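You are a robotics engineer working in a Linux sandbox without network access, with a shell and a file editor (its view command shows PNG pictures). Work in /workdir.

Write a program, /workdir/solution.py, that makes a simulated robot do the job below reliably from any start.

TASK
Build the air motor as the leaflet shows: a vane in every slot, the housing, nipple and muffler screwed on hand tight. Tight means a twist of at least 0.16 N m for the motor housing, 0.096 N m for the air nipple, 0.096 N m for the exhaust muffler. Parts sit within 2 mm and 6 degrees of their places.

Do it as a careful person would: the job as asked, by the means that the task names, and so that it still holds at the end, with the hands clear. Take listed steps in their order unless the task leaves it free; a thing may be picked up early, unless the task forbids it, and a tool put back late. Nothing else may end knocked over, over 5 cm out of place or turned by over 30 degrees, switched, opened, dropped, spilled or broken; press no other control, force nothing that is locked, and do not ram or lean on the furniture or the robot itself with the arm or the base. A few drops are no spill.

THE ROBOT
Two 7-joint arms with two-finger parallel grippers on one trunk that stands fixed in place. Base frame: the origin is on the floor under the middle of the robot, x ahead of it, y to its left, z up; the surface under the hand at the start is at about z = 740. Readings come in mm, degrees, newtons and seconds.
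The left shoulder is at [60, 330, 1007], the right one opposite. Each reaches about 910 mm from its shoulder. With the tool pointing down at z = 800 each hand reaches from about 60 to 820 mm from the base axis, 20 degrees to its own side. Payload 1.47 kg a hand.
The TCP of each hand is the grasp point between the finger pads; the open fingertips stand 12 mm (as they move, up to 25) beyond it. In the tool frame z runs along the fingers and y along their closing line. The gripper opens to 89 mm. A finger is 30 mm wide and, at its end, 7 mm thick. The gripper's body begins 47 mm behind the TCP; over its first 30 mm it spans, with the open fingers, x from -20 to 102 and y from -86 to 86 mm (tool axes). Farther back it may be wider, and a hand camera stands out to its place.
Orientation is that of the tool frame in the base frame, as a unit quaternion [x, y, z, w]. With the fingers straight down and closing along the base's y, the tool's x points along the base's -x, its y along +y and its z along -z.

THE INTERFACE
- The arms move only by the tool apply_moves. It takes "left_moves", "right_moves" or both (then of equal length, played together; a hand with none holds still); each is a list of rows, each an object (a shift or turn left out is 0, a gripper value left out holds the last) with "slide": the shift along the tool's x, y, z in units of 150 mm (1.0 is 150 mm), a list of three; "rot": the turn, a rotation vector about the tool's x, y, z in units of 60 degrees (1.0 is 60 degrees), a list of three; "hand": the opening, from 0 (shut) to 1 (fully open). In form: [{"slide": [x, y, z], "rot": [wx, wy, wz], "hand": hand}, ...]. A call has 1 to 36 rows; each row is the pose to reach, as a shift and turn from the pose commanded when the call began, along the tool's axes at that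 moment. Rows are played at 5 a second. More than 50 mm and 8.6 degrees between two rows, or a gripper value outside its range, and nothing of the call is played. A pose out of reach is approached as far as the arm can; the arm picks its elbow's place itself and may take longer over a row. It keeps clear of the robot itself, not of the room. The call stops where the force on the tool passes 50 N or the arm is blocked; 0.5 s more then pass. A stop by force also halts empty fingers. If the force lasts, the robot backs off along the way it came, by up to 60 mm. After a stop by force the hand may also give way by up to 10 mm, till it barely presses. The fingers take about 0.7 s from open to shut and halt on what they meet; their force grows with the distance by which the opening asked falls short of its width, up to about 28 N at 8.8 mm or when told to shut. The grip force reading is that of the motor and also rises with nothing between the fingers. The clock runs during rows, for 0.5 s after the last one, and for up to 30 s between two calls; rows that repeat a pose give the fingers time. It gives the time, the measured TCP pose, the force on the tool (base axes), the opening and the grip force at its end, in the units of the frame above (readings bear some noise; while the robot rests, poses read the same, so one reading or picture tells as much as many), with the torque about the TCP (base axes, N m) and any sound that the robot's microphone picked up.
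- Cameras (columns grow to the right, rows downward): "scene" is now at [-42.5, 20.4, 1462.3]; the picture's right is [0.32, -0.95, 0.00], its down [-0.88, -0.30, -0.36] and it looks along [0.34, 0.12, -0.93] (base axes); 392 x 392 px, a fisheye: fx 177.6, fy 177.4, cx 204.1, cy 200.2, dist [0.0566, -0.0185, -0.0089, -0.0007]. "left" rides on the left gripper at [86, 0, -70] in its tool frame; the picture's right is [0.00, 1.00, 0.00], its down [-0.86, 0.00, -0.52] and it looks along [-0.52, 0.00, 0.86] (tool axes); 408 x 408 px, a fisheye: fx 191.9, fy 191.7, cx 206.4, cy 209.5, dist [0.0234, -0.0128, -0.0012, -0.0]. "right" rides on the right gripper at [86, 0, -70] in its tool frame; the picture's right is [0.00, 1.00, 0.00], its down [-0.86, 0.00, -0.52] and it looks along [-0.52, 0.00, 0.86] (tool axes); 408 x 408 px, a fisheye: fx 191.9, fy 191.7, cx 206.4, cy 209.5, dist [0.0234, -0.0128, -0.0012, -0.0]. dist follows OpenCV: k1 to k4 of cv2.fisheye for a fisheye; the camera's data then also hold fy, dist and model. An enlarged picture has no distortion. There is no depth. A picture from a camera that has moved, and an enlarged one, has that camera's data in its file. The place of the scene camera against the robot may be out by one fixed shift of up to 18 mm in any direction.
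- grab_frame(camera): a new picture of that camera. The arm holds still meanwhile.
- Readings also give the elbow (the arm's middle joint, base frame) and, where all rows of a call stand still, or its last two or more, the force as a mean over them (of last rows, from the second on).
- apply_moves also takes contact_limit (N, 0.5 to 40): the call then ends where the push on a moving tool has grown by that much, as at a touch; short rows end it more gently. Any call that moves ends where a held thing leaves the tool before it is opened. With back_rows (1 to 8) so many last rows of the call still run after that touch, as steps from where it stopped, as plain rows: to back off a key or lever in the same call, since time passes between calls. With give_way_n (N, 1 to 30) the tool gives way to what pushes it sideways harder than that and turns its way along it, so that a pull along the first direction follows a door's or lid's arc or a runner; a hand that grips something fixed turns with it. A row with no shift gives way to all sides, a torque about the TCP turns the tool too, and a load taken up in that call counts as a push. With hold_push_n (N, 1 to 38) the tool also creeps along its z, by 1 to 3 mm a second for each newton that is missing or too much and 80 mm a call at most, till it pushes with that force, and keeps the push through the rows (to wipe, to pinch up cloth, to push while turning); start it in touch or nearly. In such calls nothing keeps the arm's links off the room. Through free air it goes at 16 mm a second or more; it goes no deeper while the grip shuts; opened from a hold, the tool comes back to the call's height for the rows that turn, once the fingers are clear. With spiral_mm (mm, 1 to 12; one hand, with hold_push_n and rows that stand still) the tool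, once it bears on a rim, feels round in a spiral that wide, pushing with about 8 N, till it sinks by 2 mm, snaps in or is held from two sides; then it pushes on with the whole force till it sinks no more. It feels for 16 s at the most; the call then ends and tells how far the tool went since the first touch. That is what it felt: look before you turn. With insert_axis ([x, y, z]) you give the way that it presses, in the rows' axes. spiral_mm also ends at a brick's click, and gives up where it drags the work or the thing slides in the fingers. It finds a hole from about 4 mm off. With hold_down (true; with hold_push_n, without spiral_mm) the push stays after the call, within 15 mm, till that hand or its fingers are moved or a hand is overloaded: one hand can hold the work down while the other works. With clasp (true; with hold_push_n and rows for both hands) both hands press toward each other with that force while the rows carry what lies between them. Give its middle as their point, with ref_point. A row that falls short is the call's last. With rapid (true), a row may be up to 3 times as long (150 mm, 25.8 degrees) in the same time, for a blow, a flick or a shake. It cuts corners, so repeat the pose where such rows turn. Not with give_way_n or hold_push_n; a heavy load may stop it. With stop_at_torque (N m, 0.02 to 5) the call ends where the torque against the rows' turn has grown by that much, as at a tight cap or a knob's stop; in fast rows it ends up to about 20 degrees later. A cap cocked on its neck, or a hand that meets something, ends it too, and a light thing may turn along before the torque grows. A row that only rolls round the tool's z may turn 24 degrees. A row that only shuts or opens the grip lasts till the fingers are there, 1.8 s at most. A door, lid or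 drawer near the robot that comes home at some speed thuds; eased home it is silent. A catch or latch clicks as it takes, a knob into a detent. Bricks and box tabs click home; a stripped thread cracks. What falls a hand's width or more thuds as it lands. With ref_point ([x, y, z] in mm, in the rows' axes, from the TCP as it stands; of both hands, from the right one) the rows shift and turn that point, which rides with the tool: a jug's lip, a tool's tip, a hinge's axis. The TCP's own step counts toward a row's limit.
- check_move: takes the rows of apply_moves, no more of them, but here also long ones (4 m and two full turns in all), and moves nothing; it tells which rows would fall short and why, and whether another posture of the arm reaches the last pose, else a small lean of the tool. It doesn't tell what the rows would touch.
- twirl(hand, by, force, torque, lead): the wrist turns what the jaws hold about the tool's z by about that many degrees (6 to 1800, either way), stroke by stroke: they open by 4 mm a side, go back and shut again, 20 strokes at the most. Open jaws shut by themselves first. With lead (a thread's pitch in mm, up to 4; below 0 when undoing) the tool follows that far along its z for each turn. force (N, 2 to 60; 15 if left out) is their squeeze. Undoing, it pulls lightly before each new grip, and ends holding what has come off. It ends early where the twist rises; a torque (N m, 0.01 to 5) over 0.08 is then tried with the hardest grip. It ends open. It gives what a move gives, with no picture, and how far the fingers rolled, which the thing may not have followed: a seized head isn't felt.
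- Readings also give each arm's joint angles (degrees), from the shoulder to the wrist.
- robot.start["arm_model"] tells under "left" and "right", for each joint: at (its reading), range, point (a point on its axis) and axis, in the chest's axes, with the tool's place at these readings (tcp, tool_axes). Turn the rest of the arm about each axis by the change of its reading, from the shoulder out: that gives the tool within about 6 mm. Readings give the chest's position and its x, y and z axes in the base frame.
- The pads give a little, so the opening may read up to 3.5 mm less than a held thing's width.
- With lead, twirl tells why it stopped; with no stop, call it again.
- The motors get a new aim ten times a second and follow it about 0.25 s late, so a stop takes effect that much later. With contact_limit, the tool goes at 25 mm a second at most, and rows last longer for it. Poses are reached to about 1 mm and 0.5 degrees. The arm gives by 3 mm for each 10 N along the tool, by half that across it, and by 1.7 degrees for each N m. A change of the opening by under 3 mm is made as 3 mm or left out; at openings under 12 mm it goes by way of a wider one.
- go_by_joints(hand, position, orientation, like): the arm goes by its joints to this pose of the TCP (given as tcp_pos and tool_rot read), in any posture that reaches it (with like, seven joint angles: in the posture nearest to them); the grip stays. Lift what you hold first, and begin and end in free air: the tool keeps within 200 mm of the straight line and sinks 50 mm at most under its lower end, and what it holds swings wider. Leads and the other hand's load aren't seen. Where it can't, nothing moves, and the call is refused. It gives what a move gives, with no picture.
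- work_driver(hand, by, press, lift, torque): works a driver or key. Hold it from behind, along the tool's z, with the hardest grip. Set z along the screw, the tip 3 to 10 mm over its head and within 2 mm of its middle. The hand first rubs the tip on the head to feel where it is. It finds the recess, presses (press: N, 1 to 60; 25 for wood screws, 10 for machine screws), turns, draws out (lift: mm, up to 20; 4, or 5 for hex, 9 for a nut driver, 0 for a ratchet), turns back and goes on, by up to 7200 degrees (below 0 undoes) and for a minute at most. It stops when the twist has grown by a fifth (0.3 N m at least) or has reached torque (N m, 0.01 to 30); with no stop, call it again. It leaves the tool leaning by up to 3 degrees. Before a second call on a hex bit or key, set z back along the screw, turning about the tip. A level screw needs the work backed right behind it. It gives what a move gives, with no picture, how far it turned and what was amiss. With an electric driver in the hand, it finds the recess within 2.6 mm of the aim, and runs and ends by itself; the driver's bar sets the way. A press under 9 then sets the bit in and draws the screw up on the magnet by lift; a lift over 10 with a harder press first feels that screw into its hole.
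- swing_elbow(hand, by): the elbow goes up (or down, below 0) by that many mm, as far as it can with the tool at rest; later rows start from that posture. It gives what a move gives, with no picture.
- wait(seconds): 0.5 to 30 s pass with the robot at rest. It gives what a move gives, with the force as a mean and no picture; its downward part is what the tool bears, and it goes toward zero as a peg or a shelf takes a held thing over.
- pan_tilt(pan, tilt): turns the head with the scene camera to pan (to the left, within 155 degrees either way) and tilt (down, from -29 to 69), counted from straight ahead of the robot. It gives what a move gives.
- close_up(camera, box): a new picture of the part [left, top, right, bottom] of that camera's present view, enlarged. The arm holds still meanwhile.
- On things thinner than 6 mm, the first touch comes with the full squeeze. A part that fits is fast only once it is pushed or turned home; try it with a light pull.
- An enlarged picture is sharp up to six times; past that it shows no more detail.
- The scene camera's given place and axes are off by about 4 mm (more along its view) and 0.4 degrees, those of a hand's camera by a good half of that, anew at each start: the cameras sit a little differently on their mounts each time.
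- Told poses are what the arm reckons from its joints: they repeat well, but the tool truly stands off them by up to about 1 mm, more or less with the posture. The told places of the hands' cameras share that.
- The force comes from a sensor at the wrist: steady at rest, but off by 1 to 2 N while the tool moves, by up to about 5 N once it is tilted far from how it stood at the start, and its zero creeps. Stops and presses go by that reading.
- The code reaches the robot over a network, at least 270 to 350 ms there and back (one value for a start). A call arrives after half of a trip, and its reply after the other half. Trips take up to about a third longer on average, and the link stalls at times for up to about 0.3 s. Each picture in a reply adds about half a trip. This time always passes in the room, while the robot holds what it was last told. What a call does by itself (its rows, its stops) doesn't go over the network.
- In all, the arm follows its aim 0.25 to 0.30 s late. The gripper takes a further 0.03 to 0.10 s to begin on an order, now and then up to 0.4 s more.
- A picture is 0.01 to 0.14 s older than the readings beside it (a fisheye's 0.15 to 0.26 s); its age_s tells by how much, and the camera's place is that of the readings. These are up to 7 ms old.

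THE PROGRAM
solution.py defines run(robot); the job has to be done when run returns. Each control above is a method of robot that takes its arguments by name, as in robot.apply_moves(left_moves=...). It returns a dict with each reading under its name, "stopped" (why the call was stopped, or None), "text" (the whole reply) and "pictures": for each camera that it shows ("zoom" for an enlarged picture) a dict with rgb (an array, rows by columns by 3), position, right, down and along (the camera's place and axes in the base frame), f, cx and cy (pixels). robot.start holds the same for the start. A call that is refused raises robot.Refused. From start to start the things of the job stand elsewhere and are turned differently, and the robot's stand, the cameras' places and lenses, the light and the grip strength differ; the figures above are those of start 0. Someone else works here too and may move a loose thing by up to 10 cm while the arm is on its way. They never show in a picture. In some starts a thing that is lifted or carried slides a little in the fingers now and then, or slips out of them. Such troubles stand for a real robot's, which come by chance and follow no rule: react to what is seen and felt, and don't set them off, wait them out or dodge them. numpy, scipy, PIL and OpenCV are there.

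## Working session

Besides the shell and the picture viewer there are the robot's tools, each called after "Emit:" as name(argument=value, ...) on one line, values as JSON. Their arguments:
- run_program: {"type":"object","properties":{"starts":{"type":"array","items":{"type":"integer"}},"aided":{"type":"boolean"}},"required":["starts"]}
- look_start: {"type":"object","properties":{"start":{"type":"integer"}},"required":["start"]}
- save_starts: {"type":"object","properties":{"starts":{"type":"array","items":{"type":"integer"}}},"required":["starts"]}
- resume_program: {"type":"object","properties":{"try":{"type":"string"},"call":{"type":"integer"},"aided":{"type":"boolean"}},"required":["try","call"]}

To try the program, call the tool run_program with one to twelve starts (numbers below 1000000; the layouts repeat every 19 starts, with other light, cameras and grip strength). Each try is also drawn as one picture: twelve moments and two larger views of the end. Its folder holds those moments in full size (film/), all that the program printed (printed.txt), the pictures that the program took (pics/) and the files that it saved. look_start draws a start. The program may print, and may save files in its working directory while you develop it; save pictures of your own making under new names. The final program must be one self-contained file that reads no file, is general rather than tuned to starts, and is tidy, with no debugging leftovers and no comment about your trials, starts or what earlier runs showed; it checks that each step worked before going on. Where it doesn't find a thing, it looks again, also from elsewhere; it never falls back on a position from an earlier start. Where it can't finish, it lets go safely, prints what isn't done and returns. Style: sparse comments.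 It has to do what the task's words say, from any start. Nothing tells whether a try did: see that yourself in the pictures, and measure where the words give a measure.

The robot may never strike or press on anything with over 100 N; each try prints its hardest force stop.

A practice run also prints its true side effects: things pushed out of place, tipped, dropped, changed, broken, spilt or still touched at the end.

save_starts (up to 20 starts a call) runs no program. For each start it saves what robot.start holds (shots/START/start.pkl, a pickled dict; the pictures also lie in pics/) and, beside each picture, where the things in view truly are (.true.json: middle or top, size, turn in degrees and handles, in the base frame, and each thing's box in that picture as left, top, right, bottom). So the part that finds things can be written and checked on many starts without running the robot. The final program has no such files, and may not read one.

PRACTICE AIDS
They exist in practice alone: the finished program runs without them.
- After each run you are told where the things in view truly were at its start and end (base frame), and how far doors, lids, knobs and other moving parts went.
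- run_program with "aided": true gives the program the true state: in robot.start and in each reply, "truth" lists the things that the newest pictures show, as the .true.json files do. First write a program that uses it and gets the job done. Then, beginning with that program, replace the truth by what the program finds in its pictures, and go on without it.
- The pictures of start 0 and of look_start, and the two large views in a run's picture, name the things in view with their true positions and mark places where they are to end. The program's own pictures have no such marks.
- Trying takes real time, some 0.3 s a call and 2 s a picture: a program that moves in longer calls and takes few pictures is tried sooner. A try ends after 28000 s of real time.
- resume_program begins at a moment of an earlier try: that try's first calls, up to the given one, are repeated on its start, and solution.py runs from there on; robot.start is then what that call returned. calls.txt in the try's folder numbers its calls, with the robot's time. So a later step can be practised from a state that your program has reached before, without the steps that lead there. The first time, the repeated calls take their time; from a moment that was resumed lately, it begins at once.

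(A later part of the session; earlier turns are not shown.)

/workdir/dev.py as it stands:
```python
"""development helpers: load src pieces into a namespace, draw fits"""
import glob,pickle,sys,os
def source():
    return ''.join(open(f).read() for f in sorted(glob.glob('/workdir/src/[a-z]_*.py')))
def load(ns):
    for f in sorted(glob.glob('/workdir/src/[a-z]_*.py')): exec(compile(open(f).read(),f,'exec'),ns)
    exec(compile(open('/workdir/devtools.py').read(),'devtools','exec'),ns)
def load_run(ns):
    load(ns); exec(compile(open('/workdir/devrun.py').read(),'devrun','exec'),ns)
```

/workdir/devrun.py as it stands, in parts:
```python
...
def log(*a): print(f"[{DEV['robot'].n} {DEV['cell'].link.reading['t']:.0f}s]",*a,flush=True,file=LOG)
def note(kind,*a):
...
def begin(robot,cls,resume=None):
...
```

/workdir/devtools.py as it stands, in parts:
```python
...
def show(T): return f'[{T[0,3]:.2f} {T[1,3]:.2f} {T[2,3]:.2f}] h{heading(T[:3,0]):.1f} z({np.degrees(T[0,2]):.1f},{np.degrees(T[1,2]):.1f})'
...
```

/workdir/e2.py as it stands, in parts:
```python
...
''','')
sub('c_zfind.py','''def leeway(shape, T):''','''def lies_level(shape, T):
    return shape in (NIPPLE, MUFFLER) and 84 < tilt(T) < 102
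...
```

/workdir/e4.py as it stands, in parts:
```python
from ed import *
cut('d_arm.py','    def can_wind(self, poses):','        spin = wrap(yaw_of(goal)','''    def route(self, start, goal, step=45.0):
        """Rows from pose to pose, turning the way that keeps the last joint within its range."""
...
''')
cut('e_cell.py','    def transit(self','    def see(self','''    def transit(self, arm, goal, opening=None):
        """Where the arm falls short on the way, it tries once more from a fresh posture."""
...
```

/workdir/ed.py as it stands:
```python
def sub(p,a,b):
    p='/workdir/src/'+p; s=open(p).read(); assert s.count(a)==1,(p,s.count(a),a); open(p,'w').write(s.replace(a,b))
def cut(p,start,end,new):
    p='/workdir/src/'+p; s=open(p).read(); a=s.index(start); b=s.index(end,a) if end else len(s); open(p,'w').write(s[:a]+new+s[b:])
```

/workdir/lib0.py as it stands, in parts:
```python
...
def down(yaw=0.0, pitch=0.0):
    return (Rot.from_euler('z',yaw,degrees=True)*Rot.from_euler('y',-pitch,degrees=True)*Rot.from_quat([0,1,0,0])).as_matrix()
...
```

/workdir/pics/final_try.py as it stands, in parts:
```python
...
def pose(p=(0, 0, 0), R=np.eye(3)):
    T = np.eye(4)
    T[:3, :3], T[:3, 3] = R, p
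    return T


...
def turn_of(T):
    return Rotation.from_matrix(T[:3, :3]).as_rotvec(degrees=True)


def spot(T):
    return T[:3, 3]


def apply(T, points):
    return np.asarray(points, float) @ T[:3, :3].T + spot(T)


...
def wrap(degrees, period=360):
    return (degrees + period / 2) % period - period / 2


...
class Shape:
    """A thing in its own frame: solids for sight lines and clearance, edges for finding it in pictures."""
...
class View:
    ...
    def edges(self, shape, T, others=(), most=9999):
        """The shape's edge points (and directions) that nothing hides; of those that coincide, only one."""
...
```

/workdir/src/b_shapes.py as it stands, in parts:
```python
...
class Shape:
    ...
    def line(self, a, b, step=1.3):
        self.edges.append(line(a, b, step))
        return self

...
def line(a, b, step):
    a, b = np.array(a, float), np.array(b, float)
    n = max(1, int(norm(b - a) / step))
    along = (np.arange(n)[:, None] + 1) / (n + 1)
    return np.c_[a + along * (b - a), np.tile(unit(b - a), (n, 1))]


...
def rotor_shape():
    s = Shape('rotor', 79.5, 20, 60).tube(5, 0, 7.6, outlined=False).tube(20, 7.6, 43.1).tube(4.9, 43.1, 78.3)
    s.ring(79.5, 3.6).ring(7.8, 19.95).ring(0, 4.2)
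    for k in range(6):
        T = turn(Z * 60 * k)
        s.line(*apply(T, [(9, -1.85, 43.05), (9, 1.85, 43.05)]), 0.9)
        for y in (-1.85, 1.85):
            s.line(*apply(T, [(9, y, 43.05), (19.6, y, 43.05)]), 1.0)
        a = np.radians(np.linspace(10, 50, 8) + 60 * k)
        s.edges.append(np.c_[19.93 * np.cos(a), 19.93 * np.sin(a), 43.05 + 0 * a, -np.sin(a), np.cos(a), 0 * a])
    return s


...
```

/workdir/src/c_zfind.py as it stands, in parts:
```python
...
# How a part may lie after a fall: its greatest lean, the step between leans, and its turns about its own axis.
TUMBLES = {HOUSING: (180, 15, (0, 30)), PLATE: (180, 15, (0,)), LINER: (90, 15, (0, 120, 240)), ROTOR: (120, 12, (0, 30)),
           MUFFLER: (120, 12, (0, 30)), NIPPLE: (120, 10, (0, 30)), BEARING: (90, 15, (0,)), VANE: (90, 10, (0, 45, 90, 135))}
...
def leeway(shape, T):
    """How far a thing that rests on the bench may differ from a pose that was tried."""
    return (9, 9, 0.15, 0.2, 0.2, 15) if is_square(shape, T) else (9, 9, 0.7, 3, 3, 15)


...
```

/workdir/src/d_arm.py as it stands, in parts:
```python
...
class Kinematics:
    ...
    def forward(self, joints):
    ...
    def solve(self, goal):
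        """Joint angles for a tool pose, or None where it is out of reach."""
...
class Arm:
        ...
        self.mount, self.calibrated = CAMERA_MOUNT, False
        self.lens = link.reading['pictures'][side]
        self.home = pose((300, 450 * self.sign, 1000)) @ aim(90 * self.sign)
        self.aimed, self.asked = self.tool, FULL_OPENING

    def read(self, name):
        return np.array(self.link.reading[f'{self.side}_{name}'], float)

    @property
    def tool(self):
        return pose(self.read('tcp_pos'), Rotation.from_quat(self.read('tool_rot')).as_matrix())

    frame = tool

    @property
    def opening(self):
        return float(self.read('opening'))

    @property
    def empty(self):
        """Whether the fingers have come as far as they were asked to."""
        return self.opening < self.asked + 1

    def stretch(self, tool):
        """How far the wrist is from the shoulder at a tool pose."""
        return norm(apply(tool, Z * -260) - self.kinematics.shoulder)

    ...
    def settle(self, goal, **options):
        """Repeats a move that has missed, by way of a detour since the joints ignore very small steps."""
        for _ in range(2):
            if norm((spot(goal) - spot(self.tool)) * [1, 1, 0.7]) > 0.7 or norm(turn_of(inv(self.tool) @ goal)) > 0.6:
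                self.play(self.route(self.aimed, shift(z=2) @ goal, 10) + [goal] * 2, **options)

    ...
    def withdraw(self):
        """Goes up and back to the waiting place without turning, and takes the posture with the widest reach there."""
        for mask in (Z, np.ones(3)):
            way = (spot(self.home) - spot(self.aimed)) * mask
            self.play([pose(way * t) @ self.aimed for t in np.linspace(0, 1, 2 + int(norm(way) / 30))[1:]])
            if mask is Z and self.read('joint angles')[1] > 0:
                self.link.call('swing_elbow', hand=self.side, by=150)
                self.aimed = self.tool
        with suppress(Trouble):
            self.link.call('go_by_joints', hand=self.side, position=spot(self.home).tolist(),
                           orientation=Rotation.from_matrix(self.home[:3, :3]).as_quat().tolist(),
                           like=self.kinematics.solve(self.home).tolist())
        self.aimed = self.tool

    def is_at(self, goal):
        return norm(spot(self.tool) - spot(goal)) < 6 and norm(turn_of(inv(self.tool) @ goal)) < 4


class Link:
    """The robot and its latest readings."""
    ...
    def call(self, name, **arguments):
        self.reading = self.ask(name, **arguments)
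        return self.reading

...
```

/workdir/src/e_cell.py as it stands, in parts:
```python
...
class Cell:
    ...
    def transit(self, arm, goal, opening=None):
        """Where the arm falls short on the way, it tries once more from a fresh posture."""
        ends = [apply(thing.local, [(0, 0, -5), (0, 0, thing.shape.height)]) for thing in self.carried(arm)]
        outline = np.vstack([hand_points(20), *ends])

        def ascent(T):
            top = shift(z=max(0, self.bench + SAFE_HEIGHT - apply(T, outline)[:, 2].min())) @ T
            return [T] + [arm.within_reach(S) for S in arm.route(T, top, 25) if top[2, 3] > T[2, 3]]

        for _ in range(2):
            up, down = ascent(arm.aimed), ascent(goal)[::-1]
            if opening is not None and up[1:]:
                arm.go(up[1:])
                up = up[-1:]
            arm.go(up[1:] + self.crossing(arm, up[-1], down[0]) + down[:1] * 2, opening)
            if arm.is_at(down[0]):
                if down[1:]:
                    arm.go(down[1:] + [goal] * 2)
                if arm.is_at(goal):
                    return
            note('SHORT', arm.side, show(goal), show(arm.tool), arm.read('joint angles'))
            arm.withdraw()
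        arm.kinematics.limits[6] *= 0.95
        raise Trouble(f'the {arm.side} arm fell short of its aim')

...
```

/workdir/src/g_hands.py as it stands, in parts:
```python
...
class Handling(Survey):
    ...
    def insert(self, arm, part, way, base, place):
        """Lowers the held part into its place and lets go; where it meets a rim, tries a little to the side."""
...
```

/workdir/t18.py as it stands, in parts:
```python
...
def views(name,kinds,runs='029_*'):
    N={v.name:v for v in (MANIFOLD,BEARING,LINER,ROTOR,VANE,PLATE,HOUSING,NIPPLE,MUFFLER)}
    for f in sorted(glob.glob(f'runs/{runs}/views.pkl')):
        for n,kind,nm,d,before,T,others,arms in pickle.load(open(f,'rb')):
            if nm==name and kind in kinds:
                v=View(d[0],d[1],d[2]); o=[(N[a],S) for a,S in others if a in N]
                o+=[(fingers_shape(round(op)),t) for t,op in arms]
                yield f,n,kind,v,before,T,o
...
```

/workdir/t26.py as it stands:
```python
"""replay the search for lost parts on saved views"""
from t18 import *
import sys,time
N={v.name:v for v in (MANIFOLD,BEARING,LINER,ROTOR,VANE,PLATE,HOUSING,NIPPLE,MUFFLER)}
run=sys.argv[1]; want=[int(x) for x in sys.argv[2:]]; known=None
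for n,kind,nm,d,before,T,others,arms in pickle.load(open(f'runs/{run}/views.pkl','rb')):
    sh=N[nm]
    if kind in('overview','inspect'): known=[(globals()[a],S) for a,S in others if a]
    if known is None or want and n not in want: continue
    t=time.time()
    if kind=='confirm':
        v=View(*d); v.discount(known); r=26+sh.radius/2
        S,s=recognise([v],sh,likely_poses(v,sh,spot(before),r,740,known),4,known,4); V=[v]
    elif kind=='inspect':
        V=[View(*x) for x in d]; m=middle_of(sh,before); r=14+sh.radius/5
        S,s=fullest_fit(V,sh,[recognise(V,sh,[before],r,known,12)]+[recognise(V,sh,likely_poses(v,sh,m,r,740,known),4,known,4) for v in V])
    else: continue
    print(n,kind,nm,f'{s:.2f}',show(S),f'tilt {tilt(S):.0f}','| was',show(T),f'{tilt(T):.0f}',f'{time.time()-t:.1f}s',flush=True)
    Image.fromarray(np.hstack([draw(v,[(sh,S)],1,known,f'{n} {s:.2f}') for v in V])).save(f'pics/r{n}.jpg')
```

```bash
cd /workdir && python3 - <<'E'
from ed import *
sub('b_shapes.py',"""            s.line(*apply(T, [(9, y, 43.05), (19.6, y, 43.05)]), 1.0)
""","""            s.line(*apply(T, [(9, y, 43.05), (19.6, y, 43.05)]), 1.0).line(*apply(T, [(19.9, y, 8), (19.9, y, 43)]), 1.6)
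""")
sub('c_zfind.py',"ROTOR: (120, 12, (0, 30))","ROTOR: (120, 10, (0, 15, 30, 45))")
E
python3 t26.py 045_start79 121 137 155 169 180 196 219 238 254 270 324 368; python3 t26.py 045_start83;  python3 t26.py 043_start75;  python3 t26.py 041_start68; sed -n 1,200p devrun.py | grep -n "views" 
```

```text
121 confirm rotor 0.68 [561.09 -64.67 759.73] h78.7 z(56.2,-11.3) tilt 90 | was [644.02 -81.81 785.64] h-112.1 z(-48.8,4.1) 121 14.1s
137 inspect rotor 0.65 [560.99 -64.72 758.94] h78.6 z(56.2,-11.4) tilt 90 | was [561.50 -63.77 759.34] h75.6 z(55.3,-14.8) 89 17.5s
155 confirm rotor 0.40 [653.63 15.31 775.80] h-1.5 z(2.2,-56.0) tilt 102 | was [608.57 -37.25 746.02] h116.0 z(43.7,2.4) 50 15.3s
169 inspect rotor 0.25 [649.42 -84.28 807.04] h-179.7 z(0.2,57.3) tilt 89 | was [615.52 -45.64 787.46] h86.8 z(55.3,-1.5) 75 19.2s
180 confirm rotor 0.65 [561.28 -65.19 758.53] h78.7 z(56.2,-11.4) tilt 90 | was [562.14 -61.40 766.82] h75.2 z(55.0,-14.5) 97 15.3s
196 inspect rotor 0.66 [561.36 -64.53 758.79] h78.6 z(56.1,-11.5) tilt 90 | was [562.07 -63.70 758.79] h75.7 z(55.2,-15.1) 88 18.8s
219 confirm rotor 0.76 [561.68 -64.30 758.72] h78.6 z(56.1,-11.5) tilt 89 | was [563.52 -58.04 767.18] h68.6 z(54.4,-16.7) 96 15.5s
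238 confirm rotor 0.79 [561.23 -64.75 761.17] h78.5 z(56.2,-11.3) tilt 90 | was [555.21 -74.00 773.69] h77.8 z(54.5,-2.2) 108 14.8s
254 inspect rotor 0.65 [561.53 -64.33 758.92] h78.5 z(56.1,-11.6) tilt 90 | was [561.75 -63.46 758.64] h76.0 z(55.4,-14.5) 89 18.2s
270 confirm rotor 0.66 [562.54 -65.90 756.32] h80.7 z(56.2,-10.8) tilt 87 | was [650.00 -81.46 778.58] h-93.1 z(-54.7,3.0) 107 14.9s
324 inspect rotor 0.67 [561.65 -64.71 760.55] h78.8 z(56.2,-11.3) tilt 90 | was [562.19 -61.20 763.41] h73.5 z(55.3,-14.7) 93 18.0s
368 inspect rotor 0.66 [561.41 -64.76 759.09] h78.7 z(56.2,-11.3) tilt 90 | was [561.42 -65.84 758.17] h82.9 z(56.6,-8.2) 88 17.6s
107 confirm rotor 0.88 [514.66 -125.96 736.78] h66.2 z(0.2,-0.1) tilt 0 | was [514.65 -126.06 736.30] h126.2 z(0.3,-0.1) 0 14.3s
118 inspect rotor 0.84 [514.57 -125.12 739.46] h126.3 z(0.1,0.1) tilt 0 | was [514.54 -125.01 739.47] h-113.8 z(0.2,0.0) 0 16.4s
169 inspect vane 0.77 [486.08 463.55 761.30] h6.1 z(57.2,2.7) tilt 90 | was [486.08 463.55 761.30] h6.1 z(57.2,2.7) 90 11.6s
191 confirm vane 0.84 [488.33 128.57 742.89] h-0.9 z(-0.0,-0.2) tilt 0 | was [488.33 128.57 742.89] h-0.9 z(-0.0,-0.2) 0 8.8s
202 inspect vane 0.67 [489.20 129.65 738.89] h-178.5 z(0.1,-0.0) tilt 0 | was [489.20 129.65 738.89] h-178.5 z(0.1,-0.0) 0 11.8s
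326 inspect vane 0.74 [513.69 354.29 756.15] h-3.0 z(-3.0,-57.0) tilt 85 | was [513.69 354.29 756.15] h-3.0 z(-3.0,-57.0) 85 11.5s
348 confirm vane 0.66 [596.39 -17.73 757.47] h-178.4 z(-7.7,53.7) tilt 71 | was [596.39 -17.73 757.47] h-178.4 z(-7.7,53.7) 71 10.3s
349 confirm vane 0.80 [487.82 128.45 741.98] h-90.7 z(0.1,0.1) tilt 0 | was [487.82 128.45 741.98] h-90.7 z(0.1,0.1) 0 10.2s
360 inspect vane 0.81 [487.88 129.16 740.35] h89.8 z(0.0,0.2) tilt 0 | was [487.88 129.16 740.35] h89.8 z(0.0,0.2) 0 12.1s
39 inspect nipple 0.45 [520.16 -163.61 748.69] h110.1 z(53.8,19.7) tilt 90 | was [520.16 -163.61 748.68] h110.1 z(53.8,19.7) 90 14.1s
43 confirm end plate 0.96 [572.99 105.58 735.80] h131.7 z(1.7,-0.5) tilt 2 | was [573.92 105.16 739.98] h131.9 z(-0.0,0.0) 0 2.3s
44 confirm liner 0.18 [562.01 -54.81 825.22] h-33.9 z(9.8,54.5) tilt 75 | was [561.85 -61.07 739.99] h-80.8 z(-0.0,0.0) 0 2.6s
45 confirm liner 0.57 [647.16 -255.74 801.40] h-117.3 z(0.1,-30.0) tilt 32 | was [618.76 -253.93 739.99] h-72.5 z(0.0,-0.0) 0 2.9s
49 confirm liner 0.79 [652.66 325.91 738.23] h176.7 z(0.9,0.0) tilt 1 | was [652.51 326.03 740.00] h176.9 z(0.1,0.0) 0 3.6s
135 confirm rotor 0.74 [592.47 -362.87 741.53] h28.8 z(-10.2,-21.6) tilt 25 | was [595.60 -354.18 745.50] h1.0 z(-15.1,-40.9) 50 14.4s
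136 confirm rotor 0.20 [604.23 -287.76 757.88] h113.8 z(54.7,6.2) tilt 74 | was [603.98 -273.95 758.89] h84.5 z(54.9,-4.4) 74 14.6s
137 confirm rotor 0.18 [525.50 -105.37 779.85] h31.2 z(20.9,-31.2) tilt 41 | was [545.69 -176.07 777.24] h-164.9 z(-14.9,55.3) 92 13.9s
138 confirm rotor 0.16 [753.81 -442.44 785.66] h169.2 z(-0.1,48.8) tilt 122 | was [698.22 -360.20 755.07] h16.9 z(0.0,-48.7) 58 14.7s
139 confirm rotor 0.31 [402.04 -223.55 765.72] h173.4 z(8.0,56.5) tilt 85 | was [470.91 -179.52 755.53] h-88.4 z(-48.8,-0.1) 58 14.8s
150 inspect rotor 0.72 [592.40 -362.17 741.47] h28.6 z(-9.5,-21.7) tilt 24 | was [592.44 -362.13 741.54] h-28.4 z(-9.6,-21.7) 24 16.9s
99 confirm rotor 0.80 [408.13 -346.19 742.25] h-22.9 z(-17.3,-16.0) tilt 24 | was [414.70 -336.57 744.11] h-16.2 z(-26.1,-30.7) 45 13.4s
100 confirm rotor 0.12 [402.02 -308.29 747.37] h108.9 z(34.3,11.9) tilt 39 | was [538.57 -285.58 783.07] h-108.1 z(-50.6,1.2) 118 14.1s
101 confirm rotor 0.30 [593.70 -308.06 791.44] h132.8 z(15.7,47.4) tilt 119 | was [623.90 -294.58 744.32] h78.6 z(43.1,-4.2) 49 14.4s
102 confirm rotor 0.35 [273.26 -197.84 751.76] h76.7 z(45.0,-18.6) tilt 58 | was [299.52 -229.73 758.75] h-178.3 z(0.6,55.0) 74 14.8s
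113 inspect rotor 0.74 [407.39 -346.21 741.37] h-23.2 z(-17.7,-15.6) tilt 24 | was [410.90 -344.29 742.36] h-23.9 z(-21.9,-18.2) 30 16.9s
557 confirm muffler 0.68 [401.78 -82.41 749.82] h35.1 z(32.8,-46.7) tilt 95 | was [401.78 -82.41 749.82] h35.1 z(32.8,-46.7) 95 5.4s
558 confirm muffler 0.52 [575.93 -184.50 756.49] h-97.9 z(-20.1,12.7) tilt 25 | was [575.93 -184.50 756.49] h-97.9 z(-20.1,12.7) 25 5.4s
559 confirm muffler 0.31 [600.95 -185.35 782.25] h-102.3 z(-49.2,-2.7) tilt 121 | was [600.95 -185.35 782.25] h-102.3 z(-49.2,-2.7) 121 5.4s
570 inspect muffler 0.71 [401.39 -81.96 749.95] h34.8 z(32.6,-46.8) tilt 95 | was [401.39 -81.96 749.95] h34.8 z(32.6,-46.8) 95 9.2s
34:        DEV.setdefault('views',[]).append((n,kind,thing.shape.name,dump(view),thing.frame,T,[(s.name,S) for s,S in others],[(x.tool,x.opening) for x in DEV['cell'].arms]))
36:        views,thing,T,score,others=a; n=DEV['robot'].n
38:        Image.fromarray(np.hstack([draw(v,[(thing.shape,T)],1,others,f'{n} {kind} {score:.2f}') for v in views])).save(f'o{n:03d}.jpg',quality=88)
39:        DEV.setdefault('views',[]).append((n,kind,thing.shape.name,[dump(v) for v in views],thing.frame,T,[(shape_names().get(id(s)),S) for s,S in others],truth()))
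42:        DEV.setdefault('views',[]).append((n,kind,thing.shape.name,dump(view),thing.frame,None,[(shape_names().get(id(s)),S) for s,S in DEV['cell'].others(thing)],truth()))
69:def finish(): pickle.dump(DEV.get('views',[]),open('views.pkl','wb'))
```

```bash
cd /workdir && cat > t31.py <<'E'
from t18 import *
old=Shape('rotor', 79.5, 20, 60); new=ROTOR
old.solids,old.flanks=new.solids,new.flanks
old.edges=[e for e in new.edges if not (abs(e[0,5])>0.99)]
import collections
out=collections.defaultdict(list)
for f,n,kind,v,before,T,o in views('rotor',('see','held'),'045_start8[3-9]'):
    inl=kind=='see' and T[2,3]>755
    if inl and n%3: continue
    sp=(1, 1, 0.05, 0.1, 0.1, 8) if inl else (1.5, 1.5, 0.3, 1, 1, 1) if kind=='held' else leeway(ROTOR,T)
    r=[fit([v],s,T,sp,o,1.2,prior=before if inl else T) for s in (old,new)]
    d=inv(r[0][0])@r[1][0]
    out[kind+str(inl)].append([r[0][1],r[1][1],norm(spot(d)),abs(turn_of(d)[2]),len(v.edges(old,T,o)),len(v.edges(new,T,o))])
for k,a in out.items():
    a=np.array(a); print(k,len(a),'mean',a.mean(0).round(2),'min',a.min(0).round(2),'max',a.max(0).round(2))
E
python3 t31.py
```

```text
seeFalse 8 mean [  0.76   0.8    0.03   0.08 314.62 411.5 ] min [  0.71   0.77   0.01   0.   311.   403.  ] max [  0.83   0.85   0.06   0.26 317.   422.  ]
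heldFalse 14 mean [  0.71   0.75   0.16   0.09 174.86 280.93] min [  0.5    0.5    0.06   0.   164.   270.  ] max [  0.84   0.85   0.49   0.45 188.   298.  ]
seeTrue 39 mean [  0.93   0.85   0.04   0.07 121.87 141.21] min [ 0.83  0.71  0.    0.   47.   52.  ] max [  0.99   0.94   0.43   1.22 279.   332.  ]
```

```bash
cd /workdir && cat src/a_geom.py | sed -n 1,83p; grep -n -E "^ ?(24[2-9]|25[0]|30[5-9]|31[0-9]|32[0-5]) " runs/045_start84/calls.txt | cut -c1-260; cat devrun.py
```

```text
"""Builds the air motor with two arms, guided by edge models of the parts in the hand cameras."""
import math
from collections import namedtuple
from contextlib import suppress
from functools import cached_property, lru_cache, reduce
from itertools import chain, product

import cv2
import numpy as np
from scipy.spatial.transform import Rotation

inv = np.linalg.inv
norm = np.linalg.norm
X, Y, Z = np.eye(3)


class Trouble(Exception):
    """A step did not work and may be tried again."""


class Impasse(Trouble):
    """There is no use in trying again."""


# ---------------------------------------------------------------- poses (4 x 4, mm and degrees)

def pose(p=(0, 0, 0), R=np.eye(3)):
    T = np.eye(4)
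    T[:3, :3], T[:3, 3] = R, p
    return T


def shift(x=0.0, y=0.0, z=0.0):
    return pose((x, y, z))


def turn(vector):
    return pose(R=cv2.Rodrigues(np.radians(np.asarray(vector, float)))[0])


def turn_of(T):
    return Rotation.from_matrix(T[:3, :3]).as_rotvec(degrees=True)


def spot(T):
    return T[:3, 3]


def apply(T, points):
    return np.asarray(points, float) @ T[:3, :3].T + spot(T)


def unit(v):
    return v / (norm(v, axis=-1, keepdims=True) + 1e-12)


def angle(a, b):
    return math.degrees(math.acos(np.clip(unit(a) @ unit(b), -1, 1)))


def heading(v):
    return math.degrees(math.atan2(v[1], v[0]))


def tilt(T):
    return angle(T[:3, 2], Z)


def wrap(degrees, period=360):
    return (degrees + period / 2) % period - period / 2


def aim(yaw=0.0, pitch=0.0):
    """Tool turned downward; at yaw 0 the camera is on the -x side and pitch leans the fingers to +x."""
    return turn(Z * yaw) @ turn(Y * (180 - pitch))


def yaw_of(tool):
    return heading(tool[:3, 1]) - 90


def grid(*axes):
    return np.stack(np.meshgrid(*axes, indexing='ij'), -1).reshape(-1, len(axes))
242:242 517.3 s apply_moves
243:243 521.4 s apply_moves
244:244 522.5 s apply_moves
245:245 523.7 s swing_elbow
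246:246 527.4 s apply_moves
247:247 533.4 s go_by_joints
248:248 538.5 s apply_moves
249:249 540.6 s apply_moves
250:250 541.0 s close_up
305:305 674.2 s apply_moves
306:306 678.0 s apply_moves
307:307 679.8 s apply_moves
308:308 680.3 s close_up
309:309 681.8 s apply_moves
310:310 684.3 s apply_moves
311:311 685.6 s apply_moves
312:312 687.2 s apply_moves
313:313 690.3 s apply_moves
314:314 691.4 s apply_moves
315:315 692.5 s swing_elbow
316:316 696.5 s apply_moves
317:317 700.5 s apply_moves
318:318 702.3 s apply_moves
319:319 703.5 s swing_elbow
320:320 707.4 s apply_moves
321:321 708.9 s apply_moves
322:322 710.2 s apply_moves
323:323 714.0 s apply_moves
324:324 715.8 s apply_moves
325:325 717.0 s swing_elbow
"""logging, state saving and resuming for practice runs (exec'd into the program's namespace)"""
import time,traceback
class Counting:
    def __init__(s,robot,n=0): s._r,s.n=robot,n; s.truth=None; s.start=robot.start; s.Refused=robot.Refused
    def __getattr__(s,k):
        f=getattr(s._r,k)
        def g(**a):
            s.n+=1
            if DEV['cell'].link.reading['t']>DEV.get('cap',1e9): raise RuntimeError('time cap')
            cut=DEV.pop('inject',None) if k=='apply_moves' else None
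            if cut:
                key=[x for x in a if x.endswith('_moves')][0]; rows=a[key][:cut+3]; w=DEV['cell'].link.reading[key[:-5]+'opening']
                for row in rows[cut:]: row['hand']=min(1,(w+12)/89)
                f(**{key:rows}); s.n+=1; r=dict(f(**{key:[{'hand':0}]*4})); r['stopped']='INJECTED drop'; log('INJECT',cut); return r
            r=f(**a); s.truth=r.get('truth',s.truth)
            extra=[l for l in r.get('text','').split('\n') if any(w in l.lower() for w in('sound','heard','thud','crack','click'))]
            if extra: log('SOUND',extra)
            if r.get('stopped') and 'changed by as much' not in r['stopped'] and 'the torque' not in r['stopped']: log('STOP',r['stopped'][:200])
            short=[l for l in r.get('text','').split('\n') if 'out of reach' in l]
            if short: log('REACH',short[0][:220])
            return r
        return g
DEV={}
LOG=open('log.txt','w')
def log(*a): print(f"[{DEV['robot'].n} {DEV['cell'].link.reading['t']:.0f}s]",*a,flush=True,file=LOG)
def note(kind,*a):
    if kind in('see','held','confirm'):
        view,thing,T,score,others=a; n=DEV['robot'].n
        d=spot(T)-spot(thing.frame); r=turn_of(T@inv(thing.frame))
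        if kind=='held': R=thing.carrier.tool[:3,:3]; d=(middle_of(thing.shape,T)-thing.middle)@R; r=r@R
        if kind=='see' and thing.carrier: d=spot(inv(thing.carrier.frame)@T)
        log(kind,thing.shape.name,f'{score:.2f}',show(T),'d',d,'r',r.round(1))
        Image.fromarray(draw(view,[(thing.shape,T)],2,others,f'{n} {kind} {thing.shape.name} {score:.2f}')).save(f'o{n:03d}.jpg',quality=88)
        DEV.setdefault('views',[]).append((n,kind,thing.shape.name,dump(view),thing.frame,T,[(s.name,S) for s,S in others],[(x.tool,x.opening) for x in DEV['cell'].arms]))
    elif kind=='inspect':
        views,thing,T,score,others=a; n=DEV['robot'].n
        log(kind,thing.shape.name,f'{score:.2f}',show(T),'seed',spot(thing.frame))
        Image.fromarray(np.hstack([draw(v,[(thing.shape,T)],1,others,f'{n} {kind} {score:.2f}') for v in views])).save(f'o{n:03d}.jpg',quality=88)
        DEV.setdefault('views',[]).append((n,kind,thing.shape.name,[dump(v) for v in views],thing.frame,T,[(shape_names().get(id(s)),S) for s,S in others],truth()))
    elif kind=='overview':
        view,thing=a; n=DEV['robot'].n; Image.fromarray(view.rgb).save(f'o{n:03d}.jpg',quality=88)
        DEV.setdefault('views',[]).append((n,kind,thing.shape.name,dump(view),thing.frame,None,[(shape_names().get(id(s)),S) for s,S in DEV['cell'].others(thing)],truth()))
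    elif kind in('down','grip','align','lower','touch'):
        arm,goal=a[:2]; st=DEV['cell'].link.reading.get('stopped')
        log(kind,'off',spot(arm.tool)-spot(goal),turn_of(arm.tool@inv(goal)).round(1),'F',arm.read('ft_force'),*[np.round(x,2) for x in a[2:]],st or '')
    elif kind=='STEP': DEV['done']=a[0]; log('=====',*a); save_state(DEV['cell'])
    elif kind=='TROUBLE': log('TROUBLE',*a); DEV['troubles']=DEV.get('troubles',0)+1
    else: log(kind,*[np.round(x,2) if isinstance(x,(float,np.ndarray)) else x for x in a])
def truth(): return DEV['robot'].truth
def shape_names(): return {id(v):k for k,v in globals().items() if isinstance(v,Shape)}
def save_state(cell,tag=''):
    N=shape_names(); n=DEV['robot'].n; objs=cell.things+cell.arms
    st=dict(n=n,done=DEV.get('done',0),bench=cell.bench,centre=cell.centre,start=DEV['start'],things=[(N[id(t.shape)],t.local,objs.index(t.carrier) if t.carrier else None,{k:v for k,v in vars(t).items() if k not in('shape','local','carrier','source')}|{'src':(objs.index(t.source[0]) if t.source[0] else None,t.source[1])}) for t in cell.things],mounts=[a.mount for a in cell.arms],mounted=[cell.things.index(t) for t in cell.mounted])
    pickle.dump(st,open(f'state{n}.pkl','wb')); log('STATE',tag)
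def begin(robot,cls,resume=None):
    st=pickle.load(open('/workdir/runs/'+resume,'rb')) if resume else None
    R=Counting(robot,st['n'] if st else 0); now=robot.start
    if st: R.start=st['start']
    DEV.update(robot=R,start={k:v for k,v in R.start.items() if k!='truth'}); cell=DEV['cell']=cls(R)
    if st:
        cell.link.reading=now; cell.bench=st['bench']; cell.centre=st.get('centre'); DEV['done']=st.get('done',0)
        cell.things=[Thing(globals()[n],L) for n,L,_,_ in st['things']]; objs=cell.things+cell.arms
        for t,(_,_,c,extra) in zip(cell.things,st['things']): t.carrier=objs[c] if c is not None else None; vars(t).update(extra)
        for t in cell.things:
            k,L=vars(t).pop('src',(None,t.local)); t.source=(objs[k] if k is not None else None,L)
        cell.mounted=[cell.things[k] for k in st['mounted']]
        for a,m in zip(cell.arms,st['mounts']): a.mount=m; a.calibrated=True
    return cell
def finish(): pickle.dump(DEV.get('views',[]),open('views.pkl','wb'))

def inject(seed,odds):
    """practice only: opens the hand at a random point of a part's first carry, with the given odds by part name"""
    rng=np.random.default_rng(seed); go=Arm.go; pick=Handling.pick; todo={}
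    def picked(cell,part,plan):
        if id(part) not in todo: todo[id(part)]=rng.uniform(-0.25,1) if rng.random()<odds.get(part.shape.name,0) else None
        pick(cell,part,plan)
    def patched(arm,poses,opening=None):
        held=DEV['cell'].carried(arm); f=todo.get(id(held[0])) if held else None
        if f is not None and (f<0 or len(poses)>8):
            DEV['inject']=3 if f<0 else max(1,min(33,int(f*len(poses)))); todo[id(held[0])]=None; log('DROP',held[0].shape.name,f'{f:.2f}')
        go(arm,poses,opening)
    Arm.go=patched; Handling.pick=picked
```

```bash
cd /workdir && grep -h "SHORT" runs/04[0-5]_*/log.txt /dev/null | grep -v "544.86" | cut -c1-220; grep -l SHORT runs/04[0-5]_*/log.txt; python3 - <<'E'
import pickle,glob,numpy as np
np.set_printoptions(precision=1,suppress=True,linewidth=200)
st=pickle.load(open(sorted(glob.glob('/workdir/runs/045_start84/state*.pkl'))[0],'rb'))
m=st['start']['arm_model']['left']
for k in m: print(k,np.array(m[k]))
E
```

```text
[461 854s] SHORT right [499.71 55.38 829.08] h150.8 z(30.1,-16.6) [488.90 -6.60 906.70] h179.0 z(25.0,-0.3) [-64.9 -96.3  73.6 121.1  89.   81.4 175.5]
[184 367s] SHORT right [669.49 -49.09 884.90] h-90.3 z(0.1,15.1) [594.20 130.90 919.10] h-145.9 z(12.2,8.3) [-136.9 -115.3    2.1   74.7  175.3  124.4 -175.4]
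[256 515s] SHORT right [691.54 -31.89 888.99] h-29.4 z(0.2,-0.2) [568.00 169.30 889.30] h0.3 z(0.2,0.0) [42.9 69.4  9.1 21.2 -8.6 89.5 45.9]
[400 841s] SHORT right [690.25 -8.22 888.35] h30.0 z(0.1,-0.2) [680.80 0.80 921.80] h27.9 z(0.0,0.0) [-142.2  -69.4  125.4   23.2   50.2   96.3   -9. ]
[602 1138s] SHORT left [501.09 -147.97 827.09] h-150.7 z(29.6,16.7) [459.80 -110.20 901.00] h-138.6 z(-1.5,-1.4) [175.5 -69.  -90.2  86.4 -67.3  90.  -56.6]
[826 2221s] SHORT right [758.35 -164.31 806.49] h-46.9 z(0.1,-0.1) [754.30 -172.80 891.50] h-40.0 z(0.5,0.1) [-159.7  -75.   116.9   17.4   60.2   96.2   44.7]
[838 2249s] SHORT right [591.70 -77.80 801.27] h-90.0 z(0.2,-0.3) [756.50 -165.20 870.80] h-46.7 z(0.2,-0.2) [13.  69.7  1.8 23.5 -2.  86.7 60.4]
[1001 2559s] SHORT left [672.32 -148.77 825.70] h-165.1 z(38.4,10.3) [581.80 -87.20 897.20] h-117.9 z(-7.3,-14.1) [175.3 -76.  -91.   65.8 -63.6  85.8 -56.3]
[243 521s] SHORT left [364.07 58.62 810.31] h24.6 z(-26.0,-11.9) [373.70 64.60 891.50] h-1.7 z(-22.4,0.5) [  68.7   56.1  -64.8   86.  -129.5  -94.6  175.5]
[461 984s] SHORT left [300.00 450.00 1000.00] h-90.0 z(0.0,0.0) [128.70 228.30 939.90] h-100.3 z(0.0,0.0) [ 159.5   60.  -147.1  159.2 -151.2  -77.9   70.6]
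[467 995s] SHORT left [300.00 450.00 1000.00] h-90.0 z(0.0,0.0) [108.40 15.20 999.60] h156.5 z(-0.0,0.4) [ 152.7   48.5 -110.8  117.6 -135.7  -86.2    5.4]
[405 755s] SHORT right [502.70 56.71 828.59] h149.6 z(30.1,-17.3) [489.60 -6.70 905.90] h179.1 z(25.3,-0.2) [-63.8 -93.2  75.4 121.5  87.4  77.9 175.4]
[692 1294s] SHORT left [602.68 -39.17 841.00] h-58.9 z(-0.0,0.1) [583.70 -43.10 901.90] h-153.0 z(32.3,15.9) [ 175.2  -73.5  -89.6   92.8 -109.8  104.6  -69.9]
[580 1194s] SHORT right [657.54 -106.39 827.43] h-119.8 z(16.8,29.3) [594.10 -127.40 896.90] h-29.0 z(18.6,-10.3) [175.3 -73.8 -92.5  72.1  84.4 -94.7 -85. ]
[607 1241s] SHORT right [670.87 -86.20 840.43] h-59.7 z(-0.1,-0.0) [660.60 -102.50 893.80] h-110.4 z(10.3,28.9) [175.4 -76.6 -96.2  34.1 124.  -73.1 -41.9]
runs/041_start69/log.txt
runs/043_start76/log.txt
runs/043_start77/log.txt
runs/043_start79/log.txt
runs/045_start84/log.txt
runs/045_start88/log.txt
runs/045_start89/log.txt
runs/045_start95/log.txt
at [  39.   -17.2  -14.6  119.2   -4.4   77.5 -154. ]
range [[-175.  175.]
 [-116.  118.]
 [-175.  175.]
 [  -3.  181.]
 [-175.  175.]
 [ -95.  178.]
 [-175.  175.]]
point [[ 60.  330.    0. ]
 [ 60.  330.    0. ]
 [ -7.5 384.7 279.8]
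 [ 38.6 364.4 294.9]
 [356.8 215.9 296.4]
 [356.8 215.9 296.4]
 [425.2 182.6 199.5]]
axis [[ 0.   0.  -1. ]
 [ 0.6  0.8  0. ]
 [ 0.2 -0.2 -1. ]
 [ 0.4  0.9 -0.1]
 [-0.9  0.4  0.2]
 [ 0.4  0.9  0. ]
 [-0.   0.   1. ]]
slides [False False False False False False False]
tcp [425.4 182.5  49.7]
tool_axes [[-1.  0. -0.]
 [ 0.  1. -0.]
 [ 0. -0. -1.]]
```

```bash
cd /workdir && python3 - <<'E'
from ed import *
cut('d_arm.py',"        with suppress(Trouble):\n            self.link.call('go_by_joints'","    def is_at(self, goal):",'''        joints, easy = self.read('joint angles'), self.kinematics.solve(self.home)
        if self.flipped:
            self.take_posture(np.r_[joints[:5], -15, joints[6]])
            self.take_posture(np.r_[easy[:5], 15, easy[6]])
        self.take_posture(easy)

    def take_posture(self, joints):
        T = self.kinematics.forward(joints)[0]
        with suppress(Trouble):
            self.link.call('go_by_joints', hand=self.side, position=spot(T).tolist(),
                           orientation=Rotation.from_matrix(T[:3, :3]).as_quat().tolist(), like=joints.tolist())
        note('posture', joints, self.read('joint angles'), show(T), show(self.tool))
        self.aimed = self.tool

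''')
sub('d_arm.py','''    def stretch(self, tool):''','''    @property
    def flipped(self):
        """Whether the wrist is bent the other way round than planned for, which leaves it little range."""
        planned = self.kinematics.solve(self.tool)
        return self.read('joint angles')[5] < -25 and (planned is None or planned[5] > 15)

    def stretch(self, tool):''')
sub('e_cell.py',"        for _ in range(2):\n            up, down","        for again in (False, True):\n            up, down")
sub('e_cell.py',"            if arm.is_at(down[0]):\n","            if arm.is_at(down[0]) and (again or not arm.flipped):\n")
sub('e_cell.py','"""Where the arm falls short on the way, it tries once more from a fresh posture."""','"""Where the arm falls short on the way or its wrist has flipped, it tries once more from a fresh posture."""')
E
cat full.py
cat > solution.py <<'E'
import sys; sys.path.insert(0,'/workdir')
import dev; dev.load_run(globals())
def run(robot):
    cell=begin(robot,Job,'045_start84/state304.pkl')
    arm=cell.arms[0]; arm.aimed=arm.tool; arm.asked=0
    log(show(arm.tool),arm.read('joint angles'),arm.flipped)
    ask=Link.ask
    def loud(s,name,**a):
        try: return ask(s,name,**a)
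        except Trouble as t: log('REFUSED',t); raise
    Link.ask=loud
    arm.withdraw()
    log(show(arm.tool),arm.read('joint angles'),arm.flipped,arm.opening)
    cell.transit(arm,pose((544.86,30.19,888.56))@aim(-178.3))
    log(show(arm.tool),arm.read('joint angles'),arm.flipped,arm.opening)
E
```

```text
import sys; sys.path.insert(0,'/workdir')
import dev; dev.load_run(globals())
def run(robot):
    c=begin(robot,Job,None)
    DEV['cap']=4000
    try: c.build()
    except Exception: traceback.print_exc(file=LOG); print('CRASH')
    print('steps',DEV.get('done'),'troubles',DEV.get('troubles',0))
    finish()
```

Emit:
resume_program(try="045_start84", call=313)

```text
start 84: the program crashed; ended at 726 s after 20 calls; force stops 0; side effects: motor vane4 is still touched; picture: runs/046_start84/film.png
truly, at the start (base frame, mm): motor bearing middle [530.0, -183.0, 768.0], turned -90.0 degrees; motor bearing middle [530.0, -239.0, 768.0], turned -90.0 degrees; cylinder liner middle [400.0, 82.0, 758.0], turned 161.0 degrees; slotted rotor middle [463.0, -401.0, 780.0], turned -23.0 degrees; rotor vane middle [410.0, 365.0, 762.0], turned 0.0 degrees; rotor vane middle [410.0, 329.0, 762.0], turned 0.0 degrees; rotor vane middle [410.0, 293.0, 762.0], turned 0.0 degrees; rotor vane middle [410.0, 257.0, 762.0], turned 0.0 degrees; rotor vane middle [410.0, 221.0, 762.0], turned 0.0 degrees; rotor vane middle [410.0, 185.0, 762.0], turned 0.0 degrees; end plate middle [524.0, 392.0, 747.0], turned -101.0 degrees; motor housing middle [357.0, -31.0, 774.0], turned -127.0 degrees; air nipple middle [358.0, -123.0, 748.0], turned -52.0 degrees; exhaust muffler middle [414.0, -228.0, 748.0], turned -55.0 degrees; fuse leaflet middle [726.0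, -190.0, 873.0], turned 90.0 degrees; motor manifold middle [520.0, 30.0, 777.0], turned -90.0 degrees
truly, at the end (base frame, mm): motor bearing middle [520.0, 30.0, 770.0], turned -88.0 degrees; motor bearing middle [530.0, -239.0, 768.0], turned -90.0 degrees; cylinder liner middle [520.0, 29.0, 792.0], turned -90.0 degrees; slotted rotor middle [521.0, 30.0, 806.0], turned -30.0 degrees; rotor vane middle [513.0, 17.0, 792.0], turned -120.0 degrees; rotor vane middle [528.0, 17.0, 792.0], turned -60.0 degrees; end plate middle [524.0, 392.0, 747.0], turned -101.0 degrees; motor housing middle [357.0, -31.0, 774.0], turned -127.0 degrees; air nipple middle [358.0, -123.0, 748.0], turned -52.0 degrees; exhaust muffler middle [414.0, -228.0, 748.0], turned -55.0 degrees; oil dipstick middle [535.0, 682.0, 785.0], turned -90.0 degrees; filter lid middle [395.0, 700.0, 754.0], turned -90.0 degrees; filter element middle [395.0, 780.0, 751.0], turned -90.0 degrees; acorn nut middle [465.0, 735.0, 750.0], turned -90.0 degrees; acorn nut middle [465.0, 785.0, 750.0], turned -90.0 degrees
Traceback (most recent call last):
  File "solution.py", line 14, in run
    cell.transit(arm,pose((544.86,30.19,888.56))@aim(-178.3))
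    ~~~~~~~~~~~~^^^^^^^^^^^^^^^^^^^^^^^^^^^^^^^^^^^^^^^^^^^^^
  File "/workdir/src/e_cell.py", line 95, in transit
    raise Trouble(f'the {arm.side} arm fell short of its aim')
<run_path>.Trouble: the left arm fell short of its aim
```

```bash
cd /workdir && cut -c1-420 runs/046_start84/log.txt; tail -22 runs/046_start84/calls.txt
```

```text
[304 690s] [518.00 77.90 921.60] h1.3 z(0.3,0.1) [  58.5   68.4  -85.    64.2 -111.6  -94.6  175.7] True
[305 690s] REACH left hand out of reach, approached as far as the arm can: row 1 (row 1: joint 6, 7 at its end (1 is at the shoulder); short by 18.0 mm and 0.0 degrees)
[306 691s] REACH left hand out of reach, approached as far as the arm can: row 1
[308 699s] posture [  68.    33.5 -121.4  125.6 -150.1  -15.   114.8] [  67.2   34.7 -122.7  126.9 -141.4  -15.5  105.7] [402.45 682.76 1058.01] h-10.7 z(20.3,45.5) [402.60 682.80 1057.90] h-10.7 z(20.3,45.5)
[309 699s] REFUSED the robot refused: it found no way there; nothing moved
[309 699s] posture [ -26.62  -42.4    -0.01  147.11   -0.01   15.   -116.61] [  67.2   34.7 -122.7  126.9 -141.4  -15.5  105.7] [457.36 528.82 1190.49] h-77.3 z(44.5,22.3) [402.60 682.80 1057.90] h-10.7 z(20.3,45.5)
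[310 699s] REFUSED the robot refused: it found no way there; nothing moved
[310 699s] posture [ -26.62  -42.4    -0.01  147.11   -0.01   75.29 -116.61] [  67.2   34.7 -122.7  126.9 -141.4  -15.5  105.7] [300.00 450.00 1000.00] h-90.0 z(0.0,0.0) [402.60 682.80 1057.90] h-10.7 z(20.3,45.5)
[310 699s] [402.60 682.80 1057.90] h-10.7 z(20.3,45.5) [  67.2   34.7 -122.7  126.9 -141.4  -15.5  105.7] False 2.9
[311 699s] REACH left hand out of reach, approached as far as the arm can: row 15 (row 15: joint 6, 7 at its end (1 is at the shoulder); short by 17.0 mm and 1.0 degrees)
[311 703s] SHORT left [544.86 30.19 888.56] h1.7 z(-0.0,-0.0) [530.90 86.30 904.30] h1.7 z(2.9,4.2) [  58.7   73.9  -90.9   63.5 -108.   -94.5  175.6]
[312 703s] REACH left hand out of reach, approached as far as the arm can: row 1 (row 1: joint 6, 7 at its end (1 is at the shoulder); short by 13.0 mm and 0.0 degrees)
[313 704s] REACH left hand out of reach, approached as far as the arm can: row 1
[315 712s] posture [  72.    38.6 -126.9  129.1 -148.   -15.   112.3] [  70.8   39.7 -127.6  129.9 -140.5  -15.8  104.4] [383.72 675.57 1073.22] h-10.5 z(19.0,47.6) [384.20 675.70 1073.00] h-10.4 z(18.8,47.6)
[316 712s] REFUSED the robot refused: it found no way there; nothing moved
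[316 712s] posture [ -26.62  -42.4    -0.01  147.11   -0.01   15.   -116.61] [  70.8   39.7 -127.6  129.9 -140.5  -15.8  104.4] [457.36 528.82 1190.49] h-77.3 z(44.5,22.3) [384.20 675.70 1073.00] h-10.4 z(18.8,47.6)
[317 712s] REFUSED the robot refused: it found no way there; nothing moved
[317 712s] posture [ -26.62  -42.4    -0.01  147.11   -0.01   75.29 -116.61] [  70.8   39.7 -127.6  129.9 -140.5  -15.8  104.4] [300.00 450.00 1000.00] h-90.0 z(0.0,0.0) [384.20 675.70 1073.00] h-10.4 z(18.8,47.6)
[318 712s] REACH left hand out of reach, approached as far as the arm can: row 15 (row 15: joint 6, 7 at its end (1 is at the shoulder); short by 16.0 mm and 1.0 degrees)
[318 716s] SHORT left [544.86 30.19 888.56] h1.7 z(-0.0,-0.0) [529.00 85.20 904.40] h1.5 z(3.0,4.6) [  59.3   74.2  -91.5   63.9 -107.9  -94.6  175.4]
[319 716s] REACH left hand out of reach, approached as far as the arm can: row 1 (row 1: joint 6, 7 at its end (1 is at the shoulder); short by 13.0 mm and 0.0 degrees)
[320 718s] REACH left hand out of reach, approached as far as the arm can: row 1
[322 725s] posture [  72.4   38.1 -127.   129.3 -148.   -15.   112.6] [  71.3   39.2 -127.8  130.1 -140.9  -15.8  105.2] [384.32 674.18 1070.04] h-10.4 z(19.2,47.2) [384.40 674.00 1070.20] h-10.2 z(19.1,47.2)
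[323 725s] REFUSED the robot refused: it found no way there; nothing moved
[323 725s] posture [ -26.62  -42.4    -0.01  147.11   -0.01   15.   -116.61] [  71.3   39.2 -127.8  130.1 -140.9  -15.8  105.2] [457.36 528.82 1190.49] h-77.3 z(44.5,22.3) [384.40 674.00 1070.20] h-10.2 z(19.1,47.2)
[324 725s] REFUSED the robot refused: it found no way there; nothing moved
[324 725s] posture [ -26.62  -42.4    -0.01  147.11   -0.01   75.29 -116.61] [  71.3   39.2 -127.8  130.1 -140.9  -15.8  105.2] [300.00 450.00 1000.00] h-90.0 z(0.0,0.0) [384.40 674.00 1070.20] h-10.2 z(19.1,47.2)
306 678.0 s apply_moves
307 679.8 s apply_moves
308 680.3 s close_up
309 681.8 s apply_moves
310 684.3 s apply_moves
311 685.6 s apply_moves
312 687.2 s apply_moves
313 690.3 s apply_moves
314 691.4 s apply_moves
315 692.5 s swing_elbow
316 696.5 s apply_moves
317 698.7 s go_by_joints
318 703.4 s apply_moves
319 704.5 s apply_moves
320 705.7 s swing_elbow
321 709.6 s apply_moves
322 711.8 s go_by_joints
323 716.5 s apply_moves
324 717.5 s apply_moves
325 718.7 s swing_elbow
326 722.6 s apply_moves
327 724.8 s go_by_joints
```

```bash
cd /workdir && python3 - <<'E'
from ed import *
cut('d_arm.py',"        joints, easy = self.read('joint angles'), self.kinematics.solve(self.home)","    def take_posture",'''        if self.flipped:
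            self.unflip()
        self.take_posture(self.kinematics.solve(self.home))

    def unflip(self):
        """Straightens the wrist, rolls it over and bends it again, which leaves the tool where it was."""
        before = self.read('joint angles')
        after = np.r_[before[:4], np.clip(wrap(before[4:] * [1, -1, 1] + [180, 0, 180]), -160, 160)]
        for joints, bend in ((before, -9), (after, 9), (after, after[5])):
            self.take_posture(np.r_[joints[:5], bend, joints[6]])

''')
E
sed -i 's/state304.pkl/state304.pkl/' solution.py
```

```text
(no output)
```

Emit:
resume_program(try="045_start84", call=313)

```text
start 84: the program ran to its end; ended at 707 s after 9 calls; force stops 0; side effects: motor vane4 is still touched; picture: runs/047_start84/film.png
truly, at the start (base frame, mm): motor bearing middle [530.0, -183.0, 768.0], turned -90.0 degrees; motor bearing middle [530.0, -239.0, 768.0], turned -90.0 degrees; cylinder liner middle [400.0, 82.0, 758.0], turned 161.0 degrees; slotted rotor middle [463.0, -401.0, 780.0], turned -23.0 degrees; rotor vane middle [410.0, 365.0, 762.0], turned 0.0 degrees; rotor vane middle [410.0, 329.0, 762.0], turned 0.0 degrees; rotor vane middle [410.0, 293.0, 762.0], turned 0.0 degrees; rotor vane middle [410.0, 257.0, 762.0], turned 0.0 degrees; rotor vane middle [410.0, 221.0, 762.0], turned 0.0 degrees; rotor vane middle [410.0, 185.0, 762.0], turned 0.0 degrees; end plate middle [524.0, 392.0, 747.0], turned -101.0 degrees; motor housing middle [357.0, -31.0, 774.0], turned -127.0 degrees; air nipple middle [358.0, -123.0, 748.0], turned -52.0 degrees; exhaust muffler middle [414.0, -228.0, 748.0], turned -55.0 degrees; fuse leaflet middle [726.0, -190.0, 873.0], turned 90.0 degrees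; motor manifold middle [520.0, 30.0, 777.0], turned -90.0 degrees
truly, at the end (base frame, mm): motor bearing middle [530.0, -239.0, 768.0], turned -90.0 degrees; cylinder liner middle [520.0, 29.0, 792.0], turned -90.0 degrees; slotted rotor middle [521.0, 30.0, 806.0], turned -30.0 degrees; rotor vane middle [536.0, 30.0, 856.0], turned 2.0 degrees; rotor vane middle [410.0, 221.0, 762.0], turned 0.0 degrees; rotor vane middle [410.0, 185.0, 762.0], turned 0.0 degrees; end plate middle [524.0, 392.0, 747.0], turned -101.0 degrees; motor housing middle [357.0, -31.0, 774.0], turned -127.0 degrees; air nipple middle [358.0, -123.0, 748.0], turned -52.0 degrees; exhaust muffler middle [414.0, -228.0, 748.0], turned -55.0 degrees; motor manifold middle [520.0, 30.0, 777.0], turned -90.0 degrees; fuse leaflet middle [726.0, -190.0, 873.0], turned 90.0 degrees; motor leaflet middle [722.0, 291.0, 873.0], turned -85.0 degrees
```

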